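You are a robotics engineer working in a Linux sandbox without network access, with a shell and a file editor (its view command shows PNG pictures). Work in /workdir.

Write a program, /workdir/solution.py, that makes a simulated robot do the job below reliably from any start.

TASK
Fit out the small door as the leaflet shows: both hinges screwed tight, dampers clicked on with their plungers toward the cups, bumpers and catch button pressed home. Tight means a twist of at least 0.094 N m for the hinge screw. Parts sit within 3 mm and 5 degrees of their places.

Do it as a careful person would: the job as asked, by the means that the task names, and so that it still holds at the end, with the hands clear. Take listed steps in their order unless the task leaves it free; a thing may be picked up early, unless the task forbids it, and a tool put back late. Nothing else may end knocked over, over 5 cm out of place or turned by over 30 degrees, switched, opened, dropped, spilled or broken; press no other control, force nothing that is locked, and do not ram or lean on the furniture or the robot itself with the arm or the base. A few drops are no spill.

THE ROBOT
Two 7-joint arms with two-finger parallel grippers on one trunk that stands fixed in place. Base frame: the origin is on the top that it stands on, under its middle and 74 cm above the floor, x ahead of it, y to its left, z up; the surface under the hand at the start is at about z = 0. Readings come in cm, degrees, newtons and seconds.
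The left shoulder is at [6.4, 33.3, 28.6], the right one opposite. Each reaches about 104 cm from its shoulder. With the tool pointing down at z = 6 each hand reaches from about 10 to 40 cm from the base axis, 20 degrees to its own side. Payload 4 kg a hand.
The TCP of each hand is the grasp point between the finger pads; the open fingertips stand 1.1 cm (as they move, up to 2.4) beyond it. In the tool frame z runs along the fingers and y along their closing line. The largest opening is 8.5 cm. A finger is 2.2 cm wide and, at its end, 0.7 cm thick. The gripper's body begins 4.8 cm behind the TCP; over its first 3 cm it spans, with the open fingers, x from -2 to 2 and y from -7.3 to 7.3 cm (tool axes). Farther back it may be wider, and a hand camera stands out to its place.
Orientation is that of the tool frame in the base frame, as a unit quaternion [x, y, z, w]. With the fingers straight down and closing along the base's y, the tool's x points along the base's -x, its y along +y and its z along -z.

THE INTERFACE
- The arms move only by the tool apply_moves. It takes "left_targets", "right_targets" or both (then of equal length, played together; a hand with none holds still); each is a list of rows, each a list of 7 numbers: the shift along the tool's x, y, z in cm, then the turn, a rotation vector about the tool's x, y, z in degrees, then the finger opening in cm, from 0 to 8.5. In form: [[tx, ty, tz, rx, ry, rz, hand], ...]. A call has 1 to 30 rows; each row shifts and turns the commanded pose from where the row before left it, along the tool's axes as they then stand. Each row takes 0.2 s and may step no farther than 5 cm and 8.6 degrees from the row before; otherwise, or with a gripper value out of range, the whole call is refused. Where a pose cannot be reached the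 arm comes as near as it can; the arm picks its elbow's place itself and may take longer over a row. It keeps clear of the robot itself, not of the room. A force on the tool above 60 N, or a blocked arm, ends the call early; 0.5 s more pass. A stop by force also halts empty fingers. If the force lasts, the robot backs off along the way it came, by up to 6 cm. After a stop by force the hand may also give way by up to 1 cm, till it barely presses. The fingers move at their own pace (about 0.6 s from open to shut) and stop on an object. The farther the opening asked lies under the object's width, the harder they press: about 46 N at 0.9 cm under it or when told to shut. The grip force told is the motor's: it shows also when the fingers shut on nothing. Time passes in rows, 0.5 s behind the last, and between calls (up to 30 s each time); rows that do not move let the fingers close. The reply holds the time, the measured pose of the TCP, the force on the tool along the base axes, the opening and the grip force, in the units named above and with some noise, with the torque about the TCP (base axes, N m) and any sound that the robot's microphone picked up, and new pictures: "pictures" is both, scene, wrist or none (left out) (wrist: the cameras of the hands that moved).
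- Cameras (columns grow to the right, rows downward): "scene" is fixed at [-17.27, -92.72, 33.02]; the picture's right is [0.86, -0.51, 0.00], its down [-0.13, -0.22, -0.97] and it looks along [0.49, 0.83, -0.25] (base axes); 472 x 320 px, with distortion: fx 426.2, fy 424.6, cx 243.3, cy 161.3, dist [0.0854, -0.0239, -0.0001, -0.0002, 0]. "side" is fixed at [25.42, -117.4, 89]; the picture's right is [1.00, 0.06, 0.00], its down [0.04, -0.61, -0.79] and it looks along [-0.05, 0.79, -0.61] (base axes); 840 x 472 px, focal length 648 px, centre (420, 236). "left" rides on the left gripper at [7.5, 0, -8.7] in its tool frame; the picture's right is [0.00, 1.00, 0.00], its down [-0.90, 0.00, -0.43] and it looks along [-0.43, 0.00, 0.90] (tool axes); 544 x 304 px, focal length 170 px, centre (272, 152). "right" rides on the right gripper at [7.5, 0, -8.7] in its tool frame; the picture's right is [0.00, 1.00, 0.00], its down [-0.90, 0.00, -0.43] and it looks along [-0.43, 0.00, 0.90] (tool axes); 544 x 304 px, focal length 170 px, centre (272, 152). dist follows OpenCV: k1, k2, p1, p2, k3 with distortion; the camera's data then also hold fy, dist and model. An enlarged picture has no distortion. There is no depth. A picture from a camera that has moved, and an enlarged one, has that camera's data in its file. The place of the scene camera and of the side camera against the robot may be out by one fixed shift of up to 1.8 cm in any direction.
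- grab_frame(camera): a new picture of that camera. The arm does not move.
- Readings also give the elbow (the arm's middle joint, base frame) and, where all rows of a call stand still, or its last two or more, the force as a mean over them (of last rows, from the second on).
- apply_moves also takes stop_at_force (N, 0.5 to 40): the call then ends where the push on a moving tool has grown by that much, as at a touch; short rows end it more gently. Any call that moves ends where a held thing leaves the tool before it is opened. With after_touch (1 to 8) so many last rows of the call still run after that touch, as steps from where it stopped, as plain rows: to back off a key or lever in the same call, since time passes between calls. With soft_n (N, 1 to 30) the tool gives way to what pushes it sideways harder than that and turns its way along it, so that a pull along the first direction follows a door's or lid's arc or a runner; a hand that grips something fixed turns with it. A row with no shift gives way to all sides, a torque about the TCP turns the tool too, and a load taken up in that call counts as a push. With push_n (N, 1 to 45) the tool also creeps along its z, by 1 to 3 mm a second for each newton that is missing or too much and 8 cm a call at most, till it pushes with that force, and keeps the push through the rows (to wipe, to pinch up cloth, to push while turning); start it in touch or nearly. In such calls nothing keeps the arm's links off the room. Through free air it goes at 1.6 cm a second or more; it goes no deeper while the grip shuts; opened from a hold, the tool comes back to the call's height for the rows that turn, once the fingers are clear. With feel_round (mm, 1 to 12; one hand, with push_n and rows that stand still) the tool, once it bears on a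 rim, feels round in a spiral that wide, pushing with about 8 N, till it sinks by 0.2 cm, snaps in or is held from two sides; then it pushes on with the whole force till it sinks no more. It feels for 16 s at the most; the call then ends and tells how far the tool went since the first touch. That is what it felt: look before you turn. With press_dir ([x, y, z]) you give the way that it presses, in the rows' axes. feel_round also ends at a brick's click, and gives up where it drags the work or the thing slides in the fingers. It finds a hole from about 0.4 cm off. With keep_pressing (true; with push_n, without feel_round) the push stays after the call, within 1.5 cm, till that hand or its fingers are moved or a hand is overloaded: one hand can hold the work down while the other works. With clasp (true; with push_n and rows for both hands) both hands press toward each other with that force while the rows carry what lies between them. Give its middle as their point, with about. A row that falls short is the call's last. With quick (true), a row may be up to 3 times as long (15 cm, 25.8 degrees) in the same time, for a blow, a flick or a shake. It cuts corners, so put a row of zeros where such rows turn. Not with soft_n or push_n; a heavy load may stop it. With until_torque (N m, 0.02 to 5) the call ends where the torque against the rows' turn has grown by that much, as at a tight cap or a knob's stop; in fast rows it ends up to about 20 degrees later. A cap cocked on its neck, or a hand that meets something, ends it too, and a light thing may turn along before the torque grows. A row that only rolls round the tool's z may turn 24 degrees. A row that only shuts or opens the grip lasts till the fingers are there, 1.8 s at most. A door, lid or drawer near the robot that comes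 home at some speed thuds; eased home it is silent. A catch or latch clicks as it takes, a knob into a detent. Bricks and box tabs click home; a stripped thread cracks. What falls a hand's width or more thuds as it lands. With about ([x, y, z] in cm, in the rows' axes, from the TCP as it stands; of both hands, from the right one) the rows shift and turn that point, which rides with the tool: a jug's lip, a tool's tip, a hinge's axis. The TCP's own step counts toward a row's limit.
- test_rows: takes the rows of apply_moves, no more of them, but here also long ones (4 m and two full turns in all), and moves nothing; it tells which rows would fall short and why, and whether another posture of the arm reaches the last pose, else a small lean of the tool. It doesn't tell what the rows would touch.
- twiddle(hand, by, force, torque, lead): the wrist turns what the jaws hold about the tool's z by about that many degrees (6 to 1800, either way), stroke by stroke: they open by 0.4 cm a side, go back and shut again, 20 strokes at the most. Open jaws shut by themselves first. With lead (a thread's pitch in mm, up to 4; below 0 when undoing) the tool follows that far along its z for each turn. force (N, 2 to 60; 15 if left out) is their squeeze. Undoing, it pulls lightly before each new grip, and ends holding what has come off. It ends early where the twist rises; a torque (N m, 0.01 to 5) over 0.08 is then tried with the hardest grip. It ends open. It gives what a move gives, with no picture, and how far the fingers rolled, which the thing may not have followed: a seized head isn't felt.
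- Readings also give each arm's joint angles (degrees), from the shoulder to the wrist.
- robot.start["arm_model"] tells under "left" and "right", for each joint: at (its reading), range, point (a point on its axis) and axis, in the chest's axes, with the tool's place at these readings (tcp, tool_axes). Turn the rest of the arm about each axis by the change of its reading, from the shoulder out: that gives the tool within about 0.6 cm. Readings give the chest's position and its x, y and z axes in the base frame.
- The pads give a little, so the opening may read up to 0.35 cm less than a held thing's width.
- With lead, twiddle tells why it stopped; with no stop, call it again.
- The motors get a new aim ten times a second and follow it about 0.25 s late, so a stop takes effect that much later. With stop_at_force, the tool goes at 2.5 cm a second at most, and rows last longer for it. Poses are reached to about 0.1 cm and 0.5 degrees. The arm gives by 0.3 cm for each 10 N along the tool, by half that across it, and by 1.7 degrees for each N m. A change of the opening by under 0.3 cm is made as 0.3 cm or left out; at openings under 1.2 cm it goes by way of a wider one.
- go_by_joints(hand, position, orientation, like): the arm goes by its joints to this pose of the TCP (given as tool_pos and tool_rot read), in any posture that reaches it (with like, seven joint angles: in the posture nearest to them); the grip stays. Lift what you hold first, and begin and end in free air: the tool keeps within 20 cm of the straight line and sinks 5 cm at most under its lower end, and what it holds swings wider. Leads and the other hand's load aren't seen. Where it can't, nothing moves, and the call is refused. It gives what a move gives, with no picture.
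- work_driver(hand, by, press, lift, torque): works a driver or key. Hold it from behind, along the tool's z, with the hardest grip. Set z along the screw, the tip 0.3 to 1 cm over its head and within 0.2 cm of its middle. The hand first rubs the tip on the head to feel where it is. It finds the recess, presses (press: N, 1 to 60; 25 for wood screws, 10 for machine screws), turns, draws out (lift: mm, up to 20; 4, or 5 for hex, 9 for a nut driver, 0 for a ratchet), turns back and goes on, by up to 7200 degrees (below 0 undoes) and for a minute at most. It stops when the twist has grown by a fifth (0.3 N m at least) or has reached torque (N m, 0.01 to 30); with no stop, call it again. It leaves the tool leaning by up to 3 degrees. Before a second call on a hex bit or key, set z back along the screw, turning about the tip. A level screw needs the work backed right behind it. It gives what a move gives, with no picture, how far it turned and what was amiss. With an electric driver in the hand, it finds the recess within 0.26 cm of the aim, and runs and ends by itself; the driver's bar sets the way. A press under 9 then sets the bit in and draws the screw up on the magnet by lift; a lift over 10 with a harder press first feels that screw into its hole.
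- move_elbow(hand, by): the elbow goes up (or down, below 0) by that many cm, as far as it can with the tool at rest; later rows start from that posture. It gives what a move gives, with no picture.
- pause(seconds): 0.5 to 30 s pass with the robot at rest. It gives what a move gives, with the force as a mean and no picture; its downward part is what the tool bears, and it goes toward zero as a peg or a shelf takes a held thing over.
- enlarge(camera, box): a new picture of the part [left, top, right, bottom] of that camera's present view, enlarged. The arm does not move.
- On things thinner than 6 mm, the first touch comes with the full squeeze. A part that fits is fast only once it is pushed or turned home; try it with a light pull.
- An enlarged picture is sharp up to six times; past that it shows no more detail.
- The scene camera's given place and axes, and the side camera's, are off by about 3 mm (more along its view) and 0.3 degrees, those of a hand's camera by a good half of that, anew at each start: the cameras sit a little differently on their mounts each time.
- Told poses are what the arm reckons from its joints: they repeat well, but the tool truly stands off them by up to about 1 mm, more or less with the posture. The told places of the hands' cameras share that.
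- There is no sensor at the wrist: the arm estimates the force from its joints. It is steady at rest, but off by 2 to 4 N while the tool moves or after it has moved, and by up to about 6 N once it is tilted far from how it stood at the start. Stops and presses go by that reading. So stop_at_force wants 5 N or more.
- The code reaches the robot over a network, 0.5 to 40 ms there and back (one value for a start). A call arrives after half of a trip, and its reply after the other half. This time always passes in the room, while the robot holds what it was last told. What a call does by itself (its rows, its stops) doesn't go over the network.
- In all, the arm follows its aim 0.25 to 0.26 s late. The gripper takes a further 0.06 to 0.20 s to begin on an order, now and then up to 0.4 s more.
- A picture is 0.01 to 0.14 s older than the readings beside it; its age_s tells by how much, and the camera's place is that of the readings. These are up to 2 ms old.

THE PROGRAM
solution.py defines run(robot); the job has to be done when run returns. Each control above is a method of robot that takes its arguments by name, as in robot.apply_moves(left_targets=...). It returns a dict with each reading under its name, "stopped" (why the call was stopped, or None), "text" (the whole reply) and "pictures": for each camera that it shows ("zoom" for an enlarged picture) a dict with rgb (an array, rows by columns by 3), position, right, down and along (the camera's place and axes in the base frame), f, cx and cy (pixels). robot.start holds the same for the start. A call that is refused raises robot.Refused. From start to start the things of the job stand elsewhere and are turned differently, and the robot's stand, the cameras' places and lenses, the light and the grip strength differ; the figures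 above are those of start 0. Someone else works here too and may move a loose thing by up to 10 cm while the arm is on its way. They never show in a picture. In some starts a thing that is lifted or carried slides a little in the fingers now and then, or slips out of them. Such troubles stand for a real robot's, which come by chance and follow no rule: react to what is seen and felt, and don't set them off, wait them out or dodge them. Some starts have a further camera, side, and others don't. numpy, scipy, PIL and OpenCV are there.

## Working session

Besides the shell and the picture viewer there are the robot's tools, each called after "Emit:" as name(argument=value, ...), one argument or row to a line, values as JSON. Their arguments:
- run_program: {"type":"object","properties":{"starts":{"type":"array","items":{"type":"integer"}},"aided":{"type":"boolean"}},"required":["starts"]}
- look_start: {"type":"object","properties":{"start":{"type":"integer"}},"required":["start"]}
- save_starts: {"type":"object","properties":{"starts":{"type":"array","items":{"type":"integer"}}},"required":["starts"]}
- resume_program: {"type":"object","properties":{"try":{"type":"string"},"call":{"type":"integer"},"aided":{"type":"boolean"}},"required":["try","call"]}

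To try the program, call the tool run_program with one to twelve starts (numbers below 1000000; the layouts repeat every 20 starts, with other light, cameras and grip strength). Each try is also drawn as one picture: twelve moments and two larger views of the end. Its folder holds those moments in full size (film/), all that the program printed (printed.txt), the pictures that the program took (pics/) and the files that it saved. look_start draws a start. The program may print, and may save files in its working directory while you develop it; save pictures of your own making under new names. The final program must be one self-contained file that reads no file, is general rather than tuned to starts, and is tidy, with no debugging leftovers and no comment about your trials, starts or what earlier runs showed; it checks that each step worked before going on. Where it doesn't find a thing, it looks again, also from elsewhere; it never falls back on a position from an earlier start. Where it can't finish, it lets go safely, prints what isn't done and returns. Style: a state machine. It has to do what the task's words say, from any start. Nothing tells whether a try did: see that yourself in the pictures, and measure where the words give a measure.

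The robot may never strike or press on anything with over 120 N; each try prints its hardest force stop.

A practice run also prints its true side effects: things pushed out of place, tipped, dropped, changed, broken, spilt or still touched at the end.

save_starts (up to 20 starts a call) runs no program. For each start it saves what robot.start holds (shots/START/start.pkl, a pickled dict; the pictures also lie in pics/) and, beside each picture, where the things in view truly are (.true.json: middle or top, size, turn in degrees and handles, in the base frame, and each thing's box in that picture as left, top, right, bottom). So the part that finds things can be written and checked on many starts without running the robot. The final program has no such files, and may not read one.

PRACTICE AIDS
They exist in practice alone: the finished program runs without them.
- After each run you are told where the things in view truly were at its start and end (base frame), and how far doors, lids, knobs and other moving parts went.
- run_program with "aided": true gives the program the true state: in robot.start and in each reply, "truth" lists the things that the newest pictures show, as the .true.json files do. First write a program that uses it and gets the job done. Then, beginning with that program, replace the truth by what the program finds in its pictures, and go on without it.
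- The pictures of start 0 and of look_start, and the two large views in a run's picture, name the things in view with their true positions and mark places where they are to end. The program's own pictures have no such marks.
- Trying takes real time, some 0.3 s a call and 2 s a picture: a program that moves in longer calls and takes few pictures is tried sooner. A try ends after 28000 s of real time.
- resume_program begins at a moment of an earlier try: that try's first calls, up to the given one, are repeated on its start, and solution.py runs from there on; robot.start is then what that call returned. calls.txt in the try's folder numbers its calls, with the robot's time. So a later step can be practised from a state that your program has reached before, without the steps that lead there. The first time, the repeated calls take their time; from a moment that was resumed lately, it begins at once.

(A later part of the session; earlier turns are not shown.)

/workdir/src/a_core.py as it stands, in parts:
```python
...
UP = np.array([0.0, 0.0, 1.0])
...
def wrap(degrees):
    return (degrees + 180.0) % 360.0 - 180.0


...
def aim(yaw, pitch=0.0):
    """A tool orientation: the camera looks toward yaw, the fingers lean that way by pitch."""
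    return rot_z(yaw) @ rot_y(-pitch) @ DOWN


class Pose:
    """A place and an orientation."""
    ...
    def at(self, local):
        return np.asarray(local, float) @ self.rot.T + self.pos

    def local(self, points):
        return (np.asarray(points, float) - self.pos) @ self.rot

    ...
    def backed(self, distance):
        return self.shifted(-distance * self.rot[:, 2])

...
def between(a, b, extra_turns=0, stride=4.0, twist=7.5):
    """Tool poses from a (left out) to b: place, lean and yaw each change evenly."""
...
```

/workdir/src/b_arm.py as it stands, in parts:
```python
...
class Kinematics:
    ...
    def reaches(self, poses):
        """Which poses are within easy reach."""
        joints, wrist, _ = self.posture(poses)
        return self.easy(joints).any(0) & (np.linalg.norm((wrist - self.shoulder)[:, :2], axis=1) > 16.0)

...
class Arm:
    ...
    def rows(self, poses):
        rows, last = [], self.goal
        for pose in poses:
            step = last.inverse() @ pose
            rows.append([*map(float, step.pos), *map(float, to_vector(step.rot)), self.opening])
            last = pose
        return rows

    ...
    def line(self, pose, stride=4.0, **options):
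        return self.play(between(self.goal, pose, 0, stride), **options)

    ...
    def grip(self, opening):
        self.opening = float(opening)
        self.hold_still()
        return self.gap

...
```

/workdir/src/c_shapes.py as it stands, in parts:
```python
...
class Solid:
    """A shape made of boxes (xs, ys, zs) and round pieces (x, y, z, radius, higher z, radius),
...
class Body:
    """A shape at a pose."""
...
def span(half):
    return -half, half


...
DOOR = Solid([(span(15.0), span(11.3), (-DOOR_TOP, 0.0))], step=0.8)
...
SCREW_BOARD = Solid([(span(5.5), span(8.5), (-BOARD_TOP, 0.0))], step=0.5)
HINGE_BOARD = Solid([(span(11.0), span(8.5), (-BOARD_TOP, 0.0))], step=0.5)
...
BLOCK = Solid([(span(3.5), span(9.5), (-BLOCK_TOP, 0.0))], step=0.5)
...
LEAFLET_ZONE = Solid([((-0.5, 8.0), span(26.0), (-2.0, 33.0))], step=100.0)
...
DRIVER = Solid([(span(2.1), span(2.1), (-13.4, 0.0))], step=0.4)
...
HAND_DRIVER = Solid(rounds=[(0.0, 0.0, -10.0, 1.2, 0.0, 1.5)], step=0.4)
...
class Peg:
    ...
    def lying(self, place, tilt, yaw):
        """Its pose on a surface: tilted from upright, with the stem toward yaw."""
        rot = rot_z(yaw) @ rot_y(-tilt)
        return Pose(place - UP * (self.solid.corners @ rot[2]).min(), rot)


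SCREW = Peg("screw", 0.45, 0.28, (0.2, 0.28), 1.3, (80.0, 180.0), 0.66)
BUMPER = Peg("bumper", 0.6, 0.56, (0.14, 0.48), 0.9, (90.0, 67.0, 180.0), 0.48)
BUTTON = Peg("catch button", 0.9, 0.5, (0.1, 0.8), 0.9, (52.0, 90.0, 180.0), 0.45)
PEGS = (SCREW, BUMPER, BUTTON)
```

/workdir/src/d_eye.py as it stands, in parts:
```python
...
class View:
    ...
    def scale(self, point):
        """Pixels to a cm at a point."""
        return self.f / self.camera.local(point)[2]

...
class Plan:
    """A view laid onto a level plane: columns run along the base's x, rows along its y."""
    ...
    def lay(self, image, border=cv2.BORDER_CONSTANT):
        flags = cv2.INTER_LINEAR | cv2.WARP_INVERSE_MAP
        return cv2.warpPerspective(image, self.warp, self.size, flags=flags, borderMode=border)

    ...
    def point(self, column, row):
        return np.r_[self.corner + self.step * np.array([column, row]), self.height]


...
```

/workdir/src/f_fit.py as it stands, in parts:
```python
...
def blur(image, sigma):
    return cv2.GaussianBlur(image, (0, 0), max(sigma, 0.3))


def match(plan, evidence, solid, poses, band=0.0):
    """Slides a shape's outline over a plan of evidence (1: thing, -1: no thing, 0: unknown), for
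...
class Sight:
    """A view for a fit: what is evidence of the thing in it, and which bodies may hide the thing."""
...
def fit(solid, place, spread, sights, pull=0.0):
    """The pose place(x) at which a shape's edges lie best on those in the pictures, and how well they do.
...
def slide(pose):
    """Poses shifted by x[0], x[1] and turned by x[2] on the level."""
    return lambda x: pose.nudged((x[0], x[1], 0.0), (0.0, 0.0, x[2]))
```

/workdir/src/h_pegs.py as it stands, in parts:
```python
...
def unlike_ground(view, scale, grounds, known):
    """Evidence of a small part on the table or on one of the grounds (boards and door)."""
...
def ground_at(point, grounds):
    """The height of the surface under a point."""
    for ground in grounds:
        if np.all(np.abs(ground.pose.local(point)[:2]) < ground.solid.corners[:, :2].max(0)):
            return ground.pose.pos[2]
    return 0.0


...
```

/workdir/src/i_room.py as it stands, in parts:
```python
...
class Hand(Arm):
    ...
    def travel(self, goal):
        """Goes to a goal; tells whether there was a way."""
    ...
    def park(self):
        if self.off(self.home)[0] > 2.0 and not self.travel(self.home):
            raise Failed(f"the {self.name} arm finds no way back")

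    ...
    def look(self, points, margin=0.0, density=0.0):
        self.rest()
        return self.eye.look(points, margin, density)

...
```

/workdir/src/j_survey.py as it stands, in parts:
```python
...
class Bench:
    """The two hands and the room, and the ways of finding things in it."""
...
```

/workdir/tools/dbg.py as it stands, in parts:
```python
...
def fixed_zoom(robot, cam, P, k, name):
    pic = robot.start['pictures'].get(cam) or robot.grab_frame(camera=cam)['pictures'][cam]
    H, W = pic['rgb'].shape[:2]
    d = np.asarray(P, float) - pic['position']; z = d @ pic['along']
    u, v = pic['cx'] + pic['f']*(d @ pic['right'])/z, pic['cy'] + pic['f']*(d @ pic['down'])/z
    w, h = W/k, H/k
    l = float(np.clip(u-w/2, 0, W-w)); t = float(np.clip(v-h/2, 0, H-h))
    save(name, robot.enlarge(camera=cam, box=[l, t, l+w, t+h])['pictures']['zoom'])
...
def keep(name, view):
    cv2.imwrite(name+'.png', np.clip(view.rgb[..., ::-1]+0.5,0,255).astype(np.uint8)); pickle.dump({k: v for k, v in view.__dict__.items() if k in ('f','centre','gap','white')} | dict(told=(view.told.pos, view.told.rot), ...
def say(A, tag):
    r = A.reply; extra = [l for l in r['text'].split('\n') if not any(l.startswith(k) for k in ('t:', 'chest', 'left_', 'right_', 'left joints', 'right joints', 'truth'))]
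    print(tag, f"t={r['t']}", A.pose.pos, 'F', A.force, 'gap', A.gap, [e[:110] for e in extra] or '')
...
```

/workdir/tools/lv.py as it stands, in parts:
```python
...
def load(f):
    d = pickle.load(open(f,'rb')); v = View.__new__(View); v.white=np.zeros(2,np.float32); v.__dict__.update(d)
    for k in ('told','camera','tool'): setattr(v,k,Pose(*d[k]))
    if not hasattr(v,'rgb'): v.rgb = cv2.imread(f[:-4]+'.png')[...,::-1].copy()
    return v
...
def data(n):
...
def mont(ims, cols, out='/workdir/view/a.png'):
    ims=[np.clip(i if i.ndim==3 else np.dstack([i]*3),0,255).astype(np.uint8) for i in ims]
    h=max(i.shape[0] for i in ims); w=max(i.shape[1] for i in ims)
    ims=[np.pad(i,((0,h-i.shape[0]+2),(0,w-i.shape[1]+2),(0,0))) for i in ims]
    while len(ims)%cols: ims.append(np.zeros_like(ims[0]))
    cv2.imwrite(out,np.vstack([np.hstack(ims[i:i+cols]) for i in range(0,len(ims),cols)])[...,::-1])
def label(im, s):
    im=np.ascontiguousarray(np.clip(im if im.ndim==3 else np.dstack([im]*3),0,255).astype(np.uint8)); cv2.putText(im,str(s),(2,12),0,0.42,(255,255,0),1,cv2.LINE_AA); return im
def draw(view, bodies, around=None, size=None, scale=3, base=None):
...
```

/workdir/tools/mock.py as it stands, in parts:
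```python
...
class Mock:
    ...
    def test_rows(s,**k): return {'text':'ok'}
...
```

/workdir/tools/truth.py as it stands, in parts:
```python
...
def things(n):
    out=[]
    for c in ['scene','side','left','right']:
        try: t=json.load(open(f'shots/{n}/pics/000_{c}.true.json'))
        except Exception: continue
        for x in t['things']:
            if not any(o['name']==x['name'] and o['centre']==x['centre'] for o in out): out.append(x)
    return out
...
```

```bash
cd /workdir; for d in runs/022_*; do echo $d; grep -v "^door\|^drivers\|^calib\|^boards" $d/log.txt | cut -c1-150; done; cat > /tmp/t1.py <<'E'
exec(open('/workdir/tools/lv.py').read())
import os
def closeups(s):
    d=f'/workdir/runs/022_start{s}'; o=pickle.load(open(d+'/out.pkl','rb')); out=[]
    for k,p in enumerate(o['pts'][:11]):
        vs=[load(f) for f in (f'{d}/p{k}a.pkl',f'{d}/p{k}b.pkl') if os.path.exists(f)]
        for v in vs: v.rgb=np.float32(v.rgb)
        out.append((p,vs))
    return o,out
E
cat > /tmp/t2.py <<'E'
exec(open('/tmp/t1.py').read())
ims=[]
for s in (44,52,54):
    o,cs=closeups(s)
    for j in (0,1):
        for k in range(11):
            if k<len(cs) and j<len(cs[k][1]):
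                p,vs=cs[k]; ims.append(label(draw(vs[j],[],p+[0,0,0.4],2.0,150),f'{s}.{k} {vs[j].scale(p):.0f}'))
            else: ims.append(np.zeros((10,10,3)))
mont(ims,11)
E
python3 /tmp/t2.py
```

```text
runs/022_start40
12 blobs t 139.5 real 87 cpu 4
  way right [ 17.38 -39.8   20.47] -> [  5.09 -46.91   4.67] [ 22.5  -38.97   0.  ] -150.0 None 0.8s
  way right [ 17.38 -39.8   20.47] -> [ 16.41 -43.99  10.76] [20. -0.  0.] 90.0 None 0.8s
done t 297.4 real 182 cpu 10
runs/022_start41
9 blobs t 123.5 real 78 cpu 3
  swing right [ 33.01 -11.47  30.  ] False [  50.   33.  -13.   81.   27.  108. -155.] [  50.   33.  -13.   81.   27.  108. -155.] 0.0s [ 0.01 -0.04  
  swing right [ 10.29 -50.34  30.  ] False [ -23.  -25.   32.  121. -168.  -81. -100.] [ -23.  -25.   32.  121. -168.  -81. -100.] 0.0s [-0.04  0.12  
  way right [ 10.27 -50.29   4.64] -> [ 17.23 -30.24  14.05] [-10.    17.32   0.  ] -150.0 None 1.0s
  way right [ 10.27 -50.29   4.64] -> [ 17.01 -29.42  14.05] [ 0. 20. -0.] 180.0 None 0.9s
  swing right [ 18.66 -41.45  30.  ] False [-84. -10. -23. 119. 167. -88. -26.] [-84. -10. -23. 119. 167. -88. -26.] 0.0s [-0.01  0.03  0.02]
done t 290.9 real 180 cpu 9
runs/022_start44
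11 blobs t 124.7 real 81 cpu 3
  swing right [ 13.55 -47.75  30.  ] False [-83.  11.  16. 114. -18.  98. 164.] [-83.  11.  16. 114. -18.  98. 164.] 0.0s [0.   0.   0.03]
  swing right [ 18.33 -45.26  30.  ] False [-71.  -4.  -8. 116. 170. -87. -25.] [-71.  -4.  -8. 116. 170. -87. -25.] 0.0s [-0.05 -0.09 -0.05]
  swing right [  0.66 -14.94  30.  ] False [ 44.  -1. -20. 112.  -2.  88.  -4.] [ 44.  -1. -20. 112.  -2.  88.  -4.] 0.0s [12.25 -1.4   0.03]
  swing right [  0.66 -14.94  30.  ] False [ 30.   2.  -7.  95.   0.  83. -36.] [ 30.   2.  -7.  95.   0.  83. -36.] 0.0s [31.33  0.97  5.97]
  swing right [ 18.1  -34.04  29.93] False [-28.   8.   3. 117. 160. -95. -24.] [-28.   8.   3. 117. 160. -95. -24.] 0.0s [4.43 3.73 0.11]
done t 331.7 real 208 cpu 10
runs/022_start49
9 blobs t 124.3 real 78 cpu 3
  way right [ 28.83 -31.04  12.96] -> [ 27.75 -34.99  12.66] [ 0. -0.  0.] 59.99999999999999 None 0.5s
  swing right [ 19.6  -38.23  30.  ] False [ 25.  -3. -22. 114.   4.  88.  13.] [ 25.  -3. -22. 114.   4.  88.  13.] 0.0s [-0.84 16.23  0.1 ]
  swing right [ 22.69 -40.21  30.  ] False [-63.  -4.  19. 115. 169. -84. -36.] [-63.  -4.  19. 115. 169. -84. -36.] 0.0s [ -8.09 -10.37  -0.03]
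  way right [ 20.95 -31.68  10.76] -> [ 11.3  -44.79   4.67] [ 38.97 -22.5    0.  ] -120.00000000000001 None 0.7s
done t 233.1 real 145 cpu 7
runs/022_start52
8 blobs t 122.7 real 80 cpu 3
  swing right [ 29.02 -19.48  30.  ] False [  46.   22.  -15.   99.   26.  101. -157.] [  46.   22.  -15.   99.   26.  101. -157.] 0.0s [ 0.02  0.06 -
  swing right [ 29.02 -19.48  30.  ] False [ 32.   1.  -5.  95.   0.  83. -36.] [ 32.   1.  -5.  95.   0.  83. -36.] 0.0s [2.94 5.46 6.  ]
  way right [ 21.1  -38.28  14.04] -> [ 23.76 -36.59  10.76] [-17.32  10.     0.  ] -120.00000000000004 None 0.5s
  way right [ 18.76 -29.71  20.48] -> [ 17.78 -43.35   4.67] [45. -0.  0.] -90.00000000000001 None 0.6s
  way right [ 21.86 -37.34  16.07] -> [ 17.12 -35.69  14.05] [ 0. 20. -0.] 180.0 None 0.7s
done t 222.0 real 142 cpu 7
runs/022_start53
8 blobs t 126.4 real 76 cpu 3
  swing right [  6.   -17.46  30.  ] False [  88.   15.   32.   95.    3.   88. -147.] [  88.   15.   32.   95.    3.   88. -147.] 0.0s [17.74 10.    
  way right [ 19.17 -35.07  20.47] -> [ 12.08 -47.37   4.67] [ 38.97 -22.5    0.  ] -120.00000000000001 None 0.7s
done t 253.9 real 159 cpu 8
runs/022_start54
7 blobs t 124.4 real 77 cpu 3
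  way right [ 36.02 -27.91  31.99] -> [ 26.1  -40.82  12.66] [ 0. -0.  0.] 180.0 None 0.7s
  way right [ 21.78 -30.16  19.63] -> [ 18.89 -22.11   4.67] [-45.   0.   0.] 90.0 None 0.7s
  swing right [  5.31 -50.41  30.  ] False [-24.  -8.  14. 119.   4.  89.   6.] [-24.  -8.  14. 119.   4.  89.   6.] 0.0s [9.88 7.44 0.03]
done t 222.2 real 138 cpu 7
  swing right [ 26. -56.  33.] False [-121.   11.    5.  113.  162.  -97.  -20.] [-121.   11.    5.  113.  162.  -97.  -20.] 0.0s [-20.69   5.63  -2.9
runs/022_start55
7 blobs t 124.8 real 78 cpu 3
done t 201.1 real 126 cpu 6
runs/022_start57
8 blobs t 140.7 real 90 cpu 4
  swing right [ 28.54 -26.27  30.  ] False [  36.   15.  -19.  109.   28.   96. -153.] [  36.   15.  -19.  109.   28.   96. -153.] 0.0s [0.05 0.05 0.1
  way right [ 30.24 -27.67  10.74] -> [ 18.29 -54.43  12.66] [ 0. -0.  0.] -149.99999999999997 None 0.5s
  way right [ 30.24 -27.67  10.74] -> [ 17.46 -51.32  12.66] [ 0. -0.  0.] 180.0 None 1.0s
  way right [ 30.24 -27.67  10.74] -> [ 23.55 -51.39  11.37] [ 0. -0.  0.] -149.99999999999997 None 0.5s
  swing right [ 12.36 -57.85  30.  ] False [ -22.   -1.    7.  112. -163.  -80. -126.] [ -22.   -1.    7.  112. -163.  -80. -126.] 0.0s [ 9.76  5.71 -
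  way right [ 12.32 -57.8    4.67] -> [ 18.1  -45.93  11.99] [ 17.32 -10.     0.  ] -120.00000000000004 None 0.6s
  swing right [ 16.58 -52.57  30.  ] False [-71.  17.  25. 107. -23. 101. 163.] [-71.  17.  25. 107. -23. 101. 163.] 0.0s [ 0.02 -0.01  0.07]
  swing right [ 10.22 -44.51  30.  ] False [-91.  16.  -0. 106. 160. -98. -25.] [-91.  16.  -0. 106. 160. -98. -25.] 0.0s [ 6.27 -7.97 -0.01]
done t 337.8 real 207 cpu 10
runs/022_start59
8 blobs t 131.0 real 81 cpu 4
  swing right [ 25.64 -37.88  30.  ] False [-66. -18. -36. 118. 170. -76. -86.] [-66. -18. -36. 118. 170. -76. -86.] 0.0s [0.02 0.04 0.03]
  swing right [ 22.21 -43.81  30.  ] False [-17. -16.  12. 119.   3.  77.  88.] [-17. -16.  12. 119.   3.  77.  88.] 0.0s [-0.   -0.05  1.03]
  way right [ 23.06 -33.08  16.05] -> [ 16.48 -51.91  12.66] [ 0. -0.  0.] -90.00000000000001 None 0.6s
done t 272.8 real 167 cpu 8
```

View /workdir/view/a.png

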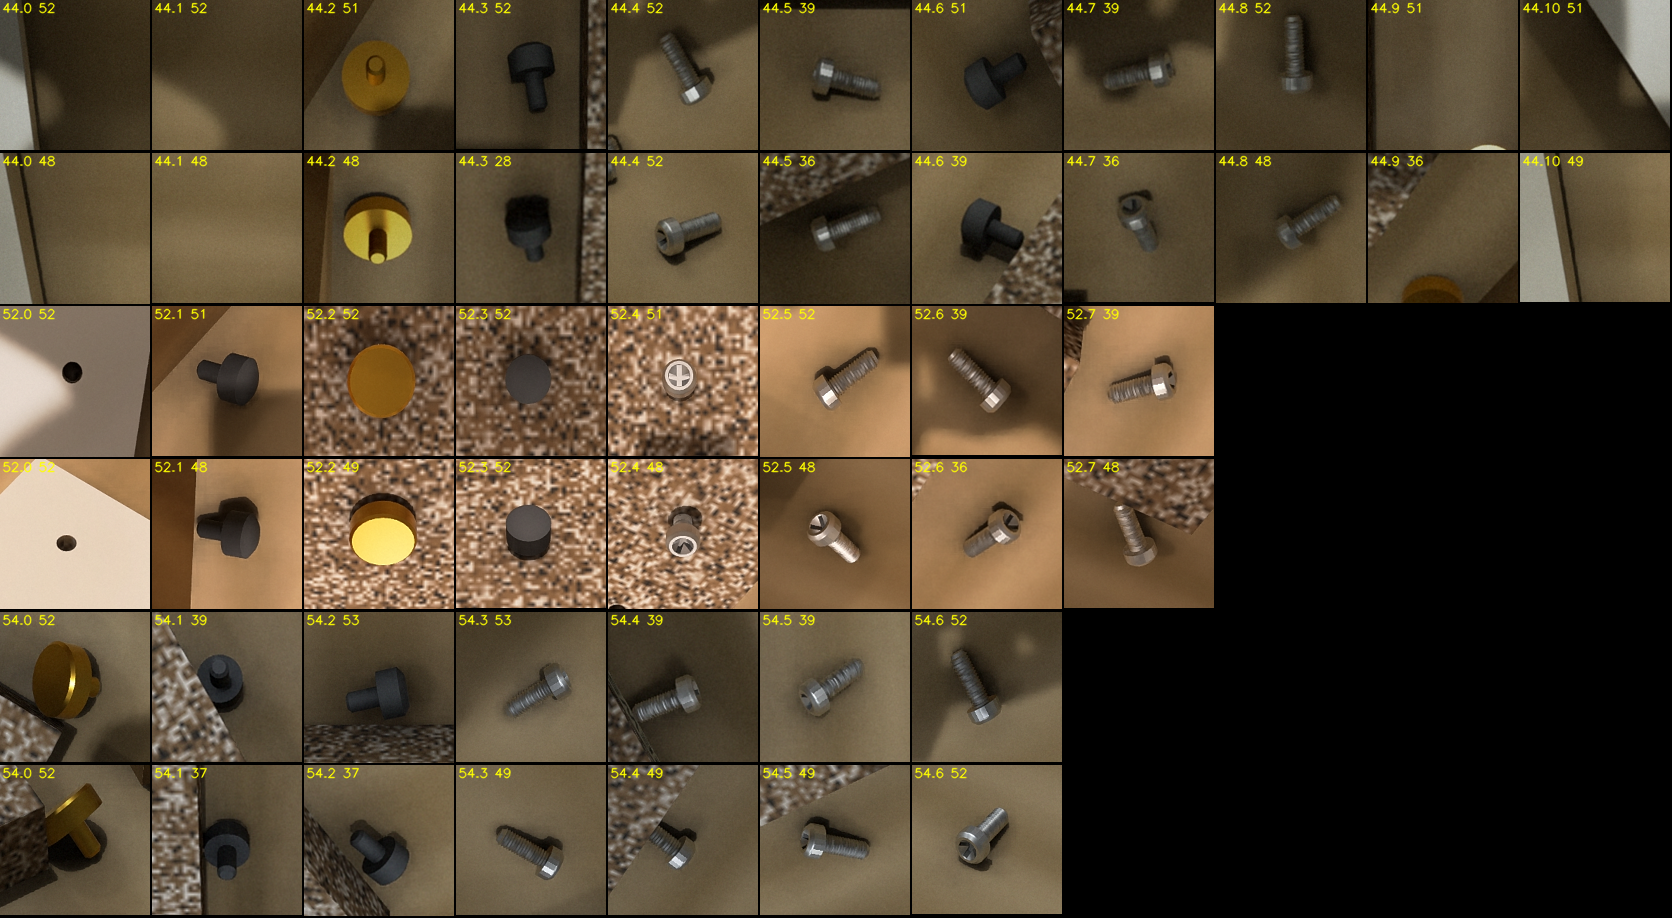

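```bash
cd /workdir; cat > /tmp/t3.py <<'E'
exec(open('/tmp/t1.py').read())
o,T,view=data(4)
for n in ('hinge screw','screw','bumper','rubber','catch'):
    for t in T(n): print(t)
print({t['name'] for t in T('')})
E
python3 /tmp/t3.py | cut -c1-260; tail -n 30 runs/022_start44/calls.txt | cut -c1-160; grep -i "refus" runs/022_start44/calls.txt | head -3 | cut -c1-400
```

```text
{'name': 'hinge screw', 'centre': [12.3, -18.8, 0.3], 'size': [0.9, 0.9, 1.8], 'yaw': 90.0, 'tilt': 80, 'foot_top_z': [-0.4, 1.1]}
{'name': 'hinge screw', 'centre': [20.3, -36.5, 0.3], 'size': [0.9, 0.9, 1.8], 'yaw': -55.0, 'tilt': 80, 'foot_top_z': [-0.4, 1.1]}
{'name': 'hinge screw', 'centre': [13.9, -34.0, 0.3], 'size': [0.9, 0.9, 1.8], 'yaw': 52.0, 'tilt': 80, 'foot_top_z': [-0.4, 1.1]}
{'name': 'hinge screw', 'centre': [18.6, -33.4, 0.3], 'size': [0.9, 0.9, 1.8], 'yaw': -67.0, 'tilt': 80, 'foot_top_z': [-0.4, 1.1]}
{'name': 'catch button', 'centre': [29.6, -29.8, 0.8], 'size': [1.8, 1.8, 1.5], 'yaw': 11.0, 'tilt': 180, 'foot_top_z': [0.0, 1.5]}
{'hinge screw', 'clip-on damper', 'catch button', 'door leaflet', 'soft-close hinge', 'push-in bumper', 'electric cross screwdriver', 'hinge board', 'small door', 'cross screwdriver'}
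188 299.7 s enlarge
189 299.8 s test_rows
190 302.3 s apply_moves
191 303.3 s pause
192 303.3 s enlarge
193 303.6 s test_rows
194 306.1 s apply_moves
195 309.7 s go_by_joints
196 309.7 s test_rows
197 312.2 s apply_moves
198 313.2 s pause
199 313.2 s enlarge
200 313.5 s test_rows
201 315.2 s apply_moves
202 319.9 s go_by_joints
203 319.9 s test_rows
204 321.2 s apply_moves
205 322.2 s pause
206 322.2 s enlarge
207 322.3 s test_rows
208 324.4 s apply_moves
209 325.5 s pause
210 325.5 s enlarge
211 325.6 s test_rows
212 330.7 s apply_moves
213 331.7 s pause
214 331.7 s enlarge
215 331.9 s test_rows
216 333.4 s apply_moves
217 338.7 s go_by_joints
```

```bash
cd /workdir; cat >> /tmp/t1.py <<'E'
SOL={'door':DOOR,'leaflet':LEAFLET_ZONE,'driver':DRIVER,'hand driver':HAND_DRIVER,'block':BLOCK,'hinge board':HINGE_BOARD,'screw board':SCREW_BOARD}
def bodies(o):
    b={k:Body(SOL[k],Pose(*v)) for k,v in o['things'].items()}
    g=[b[k] for k in ('door','screw board','hinge board')]
    return g,[x for x in b.values() if x not in g]
STARTS=(40,41,44,49,52,53,54,55,57,59)
def truths(n):
    o,T,view=data(n)
    return [(peg,t) for peg,nm in ((SCREW,'hinge screw'),(BUMPER,'push-in'),(BUTTON,'catch')) for t in T(nm)]
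def candidates(views, point, grounds, known, pegs=PEGS):
    ground=ground_at(point,grounds); point=np.r_[point[:2],ground]
    ev=[unlike_ground(v,v.scale(point),grounds,known) for v in views]
    hid=known+[g for g in grounds if g.pose.pos[2]>ground+0.1]
    sights=[Sight(v,e,hid) for v,e in zip(views,ev)]
    plan = Plan(views[0], point[2] + 0.5, point, 2.4, 0.06)
    laid = plan.lay(blur(ev[0], 0.02 * views[0].scale(point)))
    out=[]
    for peg in pegs:
        for tilt in peg.rests + ((0.0,) if ground>2 else ()):
            poses = [peg.lying(point, tilt, yaw) for yaw in range(0, 360, 12 if tilt % 180 else 360)]
            if not tilt: poses = [Pose(point + peg.stands * UP)]
            solid=peg.solid if tilt else peg.cap
            ms=match(plan, laid, solid, poses, 0.2)
            picks=[ms[0]]+[m for m in ms if abs(wrap(m[1].yaw-ms[0][1].yaw))>70][:1]
            for sc,pose in picks:
                pose,score=fit(solid,slide(pose),(0.3,0.3,16 if tilt%180 else 0.1),sights)
                out.append((score,sc,peg,tilt,pose,solid))
    return sorted(out,key=lambda e:-e[0])
E
cat > /tmp/t2.py <<'E'
exec(open('/tmp/t1.py').read())
import time
ims=[]
for s in map(int,sys.argv[1:]):
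    o,cs=closeups(s); g,known=bodies(o); tr=truths(s-40)
    for k,(p,vs) in enumerate(cs):
        if not vs: continue
        t0=time.time(); c=candidates(vs,p,g,known); t0=time.time()-t0
        peg,t=min(tr,key=lambda e:np.linalg.norm(np.array(e[1]['centre'][:2])-p[:2])); d=np.linalg.norm(np.array(t['centre'][:2])-p[:2])
        b=c[0]; mid=b[4].at([0,0,(b[2].top-b[2].tip)/2])
        print(s,k,(f"{peg.name[:6]} {t['tilt']}" if d<1.2 else '-').ljust(11), ' | '.join(f'{e[2].name[:3]} {e[3]:.0f} {e[0]:.2f} {e[1]:.1f}' for e in c[:3]), (mid-t['centre']) if d<1.2 else '', '' if d>1.2 or (peg is b[2] and abs(t['tilt']-b[3])<12) else '<<<<')
        if d<1.2:
            for v in vs: ims.append(label(draw(v,[Body(b[5],b[4])],mid,1.3,210),f'{s}.{k}'))
mont(ims[:40],8)
E
python3 /tmp/t2.py 44 52 54
```

```text
44 0 -           bum 180 0.36 0.0 | cat 52 0.34 -0.3 | bum 67 0.33 0.2  
44 1 -           cat 52 0.08 -0.3 | scr 80 0.06 0.1 | cat 90 0.05 0.1  
44 2 catch  180  cat 180 0.87 3.2 | cat 52 0.55 3.2 | cat 52 0.53 3.3 [-0.01  0.06 -0.05] 
44 3 bumper 90   bum 90 0.69 1.9 | bum 67 0.65 2.0 | scr 80 0.52 1.5 [-0.04  0.05  0.  ] 
44 4 screw 80    scr 80 0.66 1.1 | scr 80 0.45 0.9 | bum 90 0.37 0.6 [-0.15 -0.07  0.1 ] 
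44 5 screw 80    scr 80 0.65 1.2 | cat 180 0.48 0.1 | scr 80 0.46 1.0 [-0.06 -0.05  0.1 ] 
44 6 bumper 90   bum 90 0.84 2.3 | bum 67 0.68 2.2 | bum 180 0.45 1.6 [0.02 0.08 0.  ] 
44 7 screw 80    scr 80 0.64 1.3 | scr 80 0.45 1.2 | bum 67 0.39 0.9 [-0.05 -0.11  0.1 ] 
44 8 screw 80    scr 80 0.57 1.3 | scr 80 0.49 1.0 | bum 67 0.43 1.0 [ 0.08 -0.01  0.1 ] 
44 9 -           cat 180 0.90 0.5 | bum 90 0.47 0.8 | bum 90 0.47 0.8  
44 10 -           scr 80 0.33 0.5 | scr 80 0.30 0.4 | bum 67 0.28 0.2  
52 0 -           scr 180 0.18 0.4 | scr 80 0.16 0.4 | scr 80 0.15 0.4  
52 1 bumper 67   bum 67 0.69 2.0 | bum 90 0.56 1.9 | bum 90 0.44 1.5 [ 0.11 -0.07  0.04] 
52 2 catch  0    cat 180 0.83 3.5 | cat 0 0.74 3.4 | cat 52 0.54 3.2 [ 0.16 -0.06  0.65] <<<<
52 3 bumper 0    bum 0 1.03 1.9 | bum 180 0.91 1.9 | bum 67 0.61 1.8 [ 0.19 -0.03  0.  ] 
52 4 screw 0     scr 0 0.70 1.1 | scr 180 0.49 1.0 | bum 0 0.47 0.6 [ 0.1  -0.05  0.01] 
52 5 screw 80    scr 80 0.66 1.2 | scr 80 0.45 0.9 | bum 90 0.42 0.8 [0.27 0.03 0.1 ] 
52 6 screw 79    scr 80 0.53 1.2 | scr 80 0.43 1.0 | bum 67 0.36 0.9 [ 0.18 -0.1   0.  ] 
52 7 screw 80    scr 80 0.64 1.0 | cat 180 0.61 -0.1 | cat 52 0.56 0.1 [ 0.2  -0.05  0.1 ] 
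54 0 catch  52   cat 52 1.01 3.1 | scr 80 0.60 0.9 | bum 67 0.59 1.6 [-0.09 -0.03  0.06] 
54 1 bumper 180  cat 52 0.60 0.9 | scr 180 0.54 0.9 | cat 90 0.53 1.0 [-0.53 -0.25 -0.14] <<<<
54 2 bumper 90   bum 90 0.72 2.1 | bum 67 0.58 1.9 | scr 80 0.47 1.4 [-0.08 -0.24  0.  ] 
54 3 screw 80    scr 80 0.54 1.2 | bum 90 0.40 0.9 | bum 67 0.36 0.8 [0.04 0.12 0.1 ] 
54 4 screw 80    bum 90 0.56 0.7 | scr 80 0.52 1.2 | scr 80 0.44 0.9 [ 0.54 -0.23  0.3 ] <<<<
54 5 screw 80    scr 80 0.46 1.2 | bum 67 0.38 0.8 | scr 80 0.38 1.1 [ 0.03 -0.04  0.1 ] 
54 6 screw 80    scr 80 0.63 1.2 | scr 80 0.41 1.0 | scr 180 0.34 0.6 [-0.24 -0.05  0.1 ] 
```

View /workdir/view/a.png

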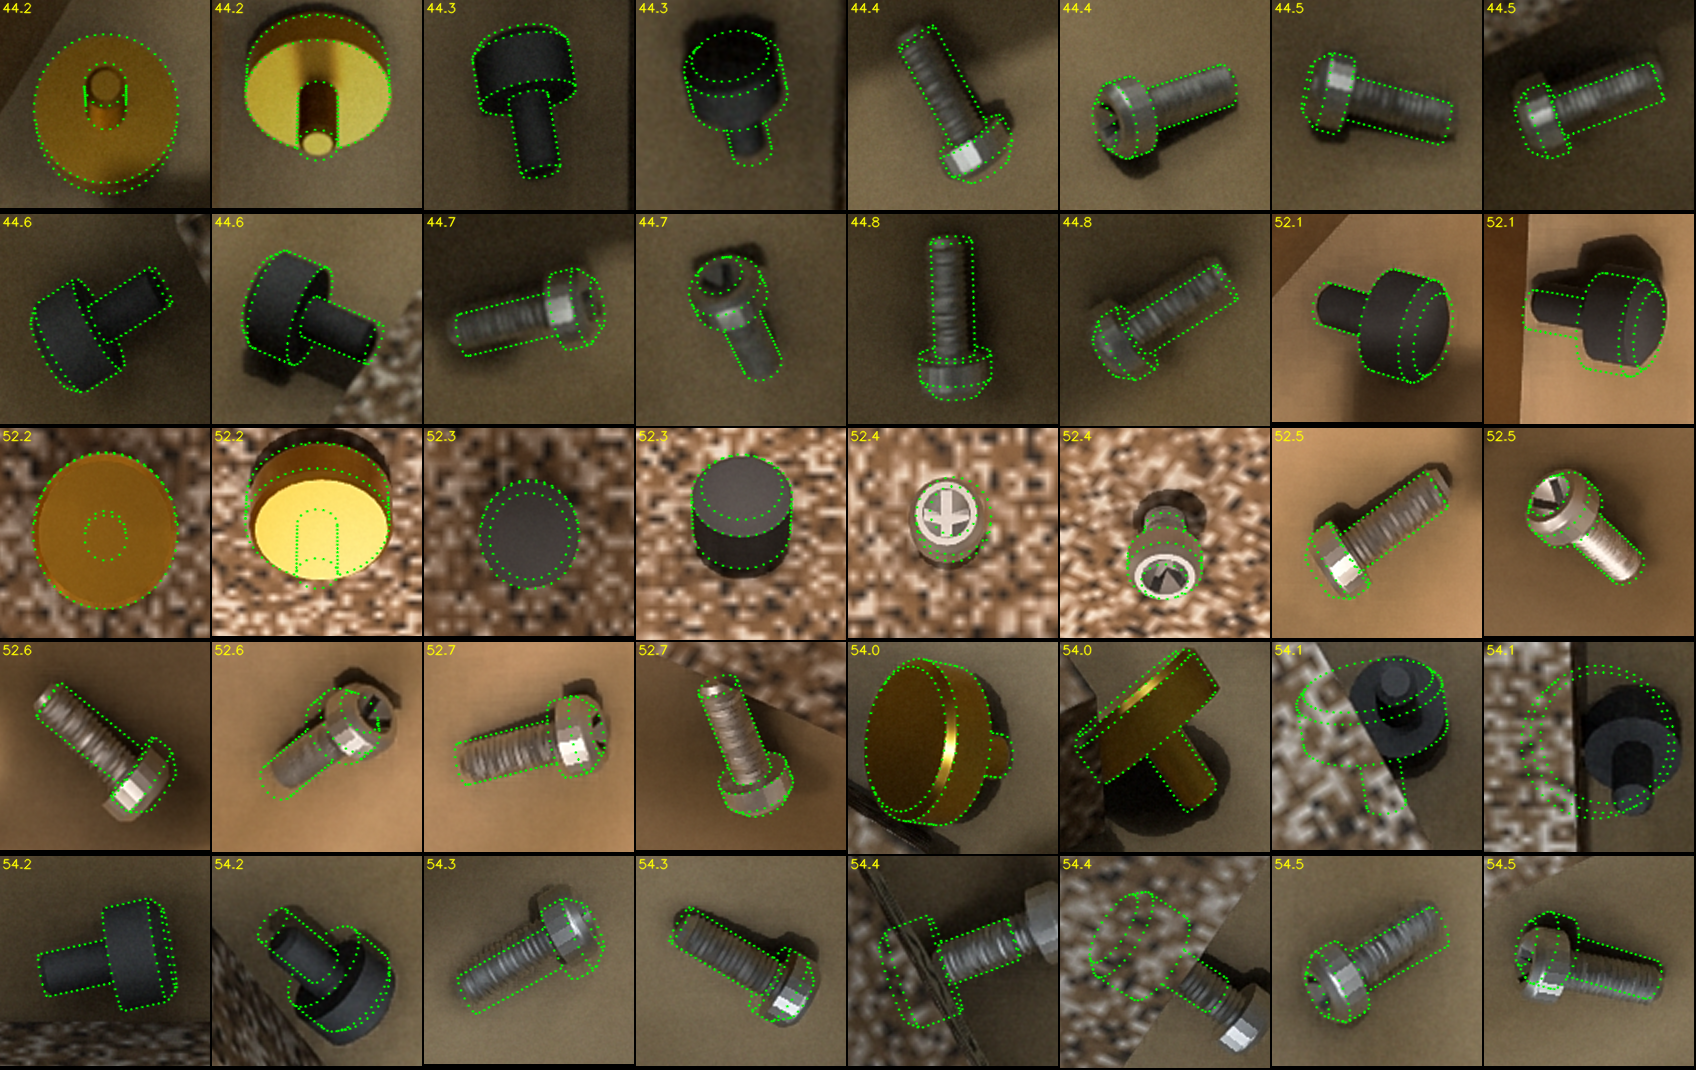

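```bash
cd /workdir; head -5 runs/022_start44/calls.txt; cat > tools/e12.py <<'E'

def run(robot):
    B = Bench(robot); L, R = B.hands
    print('wrist', L.kin.wrist_length, L.kin.upper_arm, L.kin.forearm)
    for h in B.hands: h.line(Pose(np.r_[h.goal.pos[:2], max(31, h.goal.pos[2])], h.goal.rot))
    B.things['unknown'] = Body(Solid([((12,80),span(80),(0,6)),((30,80),(-60,-20),(0,23))],step=100), Pose([0,0,0]))
    L.park(); R.grip(0.5+0.8); L.grip(1.6)
    P = np.array([25., 0., 16.])
    rot = aim(-90,-45); A = Pose(P - rot@[1.1+0.5,0,2.1], rot)
    print(R.travel(A)); say(R,'A'); R.grip(0.0)
    z = -rot[:,0]
    for name, x in (('ii', rot[:,1]), ('i', rot[:,2])):
        G = Pose(P - 2.4*z, np.column_stack([x, np.cross(z,x), z]))
        print(name, L.kin.reaches([G]), L.travel(G.backed(7))); say(L,'hover')
        for d in (2, 0.8, 0.3, 0, -0.2):
            t = robot.test_rows(left_targets=L.rows(between(L.goal, G.backed(d))))['text']
            L.line(G.backed(d), stride=1.0); print(d, G.local(L.pose.pos), L.force, R.force, L.reply['stopped'], t[:150])
        keep(name+'L', L.look(P, 3)); keep(name+'R', R.look(P, 3)); fixed_zoom(robot, 'scene', P, 4, name+'S')
        R.grip(2.0); say(R, 'open'); R.line(A.backed(3)); say(R,'back'); R.grip(0); R.line(A); say(R,'again')
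        L.line(G.backed(7))
E
tools/mk tools/e12.py
```

```text
1 0.9 s apply_moves
2 1.6 s apply_moves
3 9.2 s go_by_joints
4 24.4 s go_by_joints
5 25.4 s pause
```

Emit:
run_program(
  starts=[44],
)

```text
start 44: the program ran to its end; ended at 57 s after 49 calls; force stops 0; side effects: none; picture: runs/023_start44/film.png
truly, at the start (base frame, cm): small door middle [25.7, 5.6, 1.0], turned -174.0 degrees; soft-close hinge middle [30.5, 36.8, 2.4], turned -86.0 degrees; soft-close hinge middle [31.1, 28.4, 2.4], turned -86.0 degrees; clip-on damper middle [20.5, 36.1, 3.7], turned -86.0 degrees; clip-on damper middle [21.1, 27.7, 3.7], turned -86.0 degrees; hinge screw middle [12.3, -18.8, 0.3], turned 90.0 degrees; hinge screw middle [20.3, -36.5, 0.3], turned -55.0 degrees; hinge screw middle [13.9, -34.0, 0.3], turned 52.0 degrees; hinge screw middle [18.6, -33.4, 0.3], turned -67.0 degrees; push-in bumper middle [27.8, -21.0, 0.6], turned 10.0 degrees; push-in bumper middle [14.0, -15.1, 0.6], turned 2.0 degrees; catch button middle [29.6, -29.8, 0.8], turned 11.0 degrees; door leaflet middle [56.0, 5.6, 13.3], turned -86.0 degrees; electric cross screwdriver middle [34.8, -19.8, 15.9], turned -93.0 degrees; cross screwdriver middle [34.5, -28.3, 10.1], turned -93.0 degrees; way bar (green end pushed in: it drives in; red: o middle [34.4, -19.7, 10.8], slid to 0.5 (shut -0.5, open 0.5)
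truly, at the end (base frame, cm): small door middle [25.7, 5.6, 1.0], turned -174.0 degrees; soft-close hinge middle [30.5, 36.8, 2.4], turned -86.0 degrees; soft-close hinge middle [31.1, 28.4, 2.4], turned -86.0 degrees; clip-on damper middle [20.5, 36.1, 3.7], turned -86.0 degrees; clip-on damper middle [21.1, 27.7, 3.7], turned -86.0 degrees; hinge screw middle [12.3, -18.8, 0.3], turned 90.0 degrees; hinge screw middle [20.3, -36.5, 0.3], turned -55.0 degrees; hinge screw middle [13.9, -34.0, 0.3], turned 52.0 degrees; hinge screw middle [18.6, -33.4, 0.3], turned -67.0 degrees; push-in bumper middle [27.8, -21.0, 0.6], turned 10.0 degrees; push-in bumper middle [14.0, -15.1, 0.6], turned 2.0 degrees; catch button middle [29.6, -29.8, 0.8], turned 11.0 degrees; electric cross screwdriver middle [34.8, -19.8, 15.9], turned -93.0 degrees; way bar (green end pushed in: it drives in; red: o middle [34.4, -19.7, 10.8], slid to 0.5 (shut -0.5, open 0.5); electric cross screwdriver shaft middle [34.9, -19.7, 5.5], turned to 0.0 degrees (shut 0.0, open 360.0); screw board middle [21.0, -22.5, 1.1], turned -90.0 degrees
truly, parts that move: way bar (green end pushed in: it drives in; red: o slides from -5 (shut) to 5 (open) mm: 5 at the start, 5 to 5 on the way, 5 at the end; electric cross screwdriver shaft turns from 0 (shut) to 360 (open) degrees: 0 at the start, 0 to 0 on the way, 0 at the end
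wrist 30.950008077543373 42.08614261250371 31.44429678017939
False
A t=10.6 [ 46.72 -27.81  33.08] F [ 0.  -0.1  0. ] gap 1.33 
ii [False] False
hover t=11.9 [26.04 56.01 32.95] F [0.6 0.1 0. ] gap 1.57 
2 [ 0.03  0.08 -2.01] [-3.9  1.5 -1.4] [0.2 0.  0. ] None every row is in reach
0.8 [ 0.03  0.04 -0.82] [-4.   1.2 -1.2] [0.2 0.  0. ] None every row is in reach
0.3 [ 0.04  0.04 -0.34] [-3.8  1.3 -1.3] [0.2 0.  0. ] None every row is in reach
0 [0.07 0.11 0.  ] [-4.1  1.4 -1.7] [0.2 0.  0. ] None every row is in reach
-0.2 [0.05 0.11 0.14] [-4.   1.1 -1.5] [0.2 0.  0. ] None every row is in reach
open t=32.5 [ 46.72 -27.81  33.07] F [ 0.1  0.1 -0.3] gap 1.99 
back t=37.0 [25.05 -4.68 18.52] F [ 1.2 -0.9 -0.9] gap 1.99 
again t=39.7 [25.18 -3.21 17.23] F [-0.5 -0.8 -1.5] gap 0.0 ['right hand out of reach, approached as far as the arm can: row 1 (row 1: joint 4 at its end (1 is at the shoul']
i [False] True
hover t=43.8 [25.02  6.63 22.71] F [-2.3  1.6 -0.9] gap 1.61 
2 [-0.04  0.01 -1.95] [-3.8  2.2 -1.5] [-0.5 -0.8 -1.5] None every row is in reach
0.8 [-0.02  0.04 -0.76] [-3.4  1.4 -0.8] [-0.5 -0.8 -1.5] None every row is in reach
0.3 [-0.01  0.05 -0.28] [-4.1  1.7 -0.7] [-0.5 -0.8 -1.5] None every row is in reach
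0 [0.01 0.03 0.  ] [-4.5  1.7 -0.7] [-0.5 -0.8 -1.5] None every row is in reach
-0.2 [-0.06  0.06  0.22] [-4.3  1.2 -0.9] [-0.5 -0.8 -1.5] None every row is in reach
open t=51.8 [25.19 -3.21 17.23] F [-0.8 -0.7 -1.7] gap 1.99 
back t=52.9 [25.09 -4.72 18.54] F [-0.9  0.2 -1.9] gap 1.99 
again t=55.6 [25.18 -3.26 17.11] F [ 0.7 -1.5 -1.1] gap 0.0 ['right hand out of reach, approached as far as the arm can: row 1 (row 1: joint 4 at its end (1 is at the shoul']
```

```bash
cd /workdir; python3 -c "
exec(open('tools/lv.py').read())
mont([cv2.imread(f'runs/023_start44/i{n}.png')[...,::-1] for n in 'LRS'],3)"; cat runs/023_start44/log.txt
```

```text
  way right [ 46.72 -27.81  33.09] -> [25.   -2.62 16.35] [45.  0. -0.] -90.0 None 0.8s
  way left [26.03 56.02 32.97] -> [25.    6.65 22.65] [-45.  -0.   0.] -180.0 None 0.5s
  HELD right [25.   -4.74 18.47] -> [25.   -2.62 16.35] at [25.18 -3.21 17.23] (np.float64(1.0737989471196632), np.float64(0.466169433140487)) None [-29.3  37.5 -74.  145.1  12.3  -4.3  45.6] [-0.5 -0.8 -1.5]
  HELD right [25.   -4.74 18.47] -> [25.   -2.62 16.35] at [25.18 -3.26 17.11] (np.float64(1.009439192590946), np.float64(0.5895232352404379)) None [-28.9  36.9 -71.8 145.2  36.3  -5.4  23.2] [ 0.7 -1.5 -1.1]
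```

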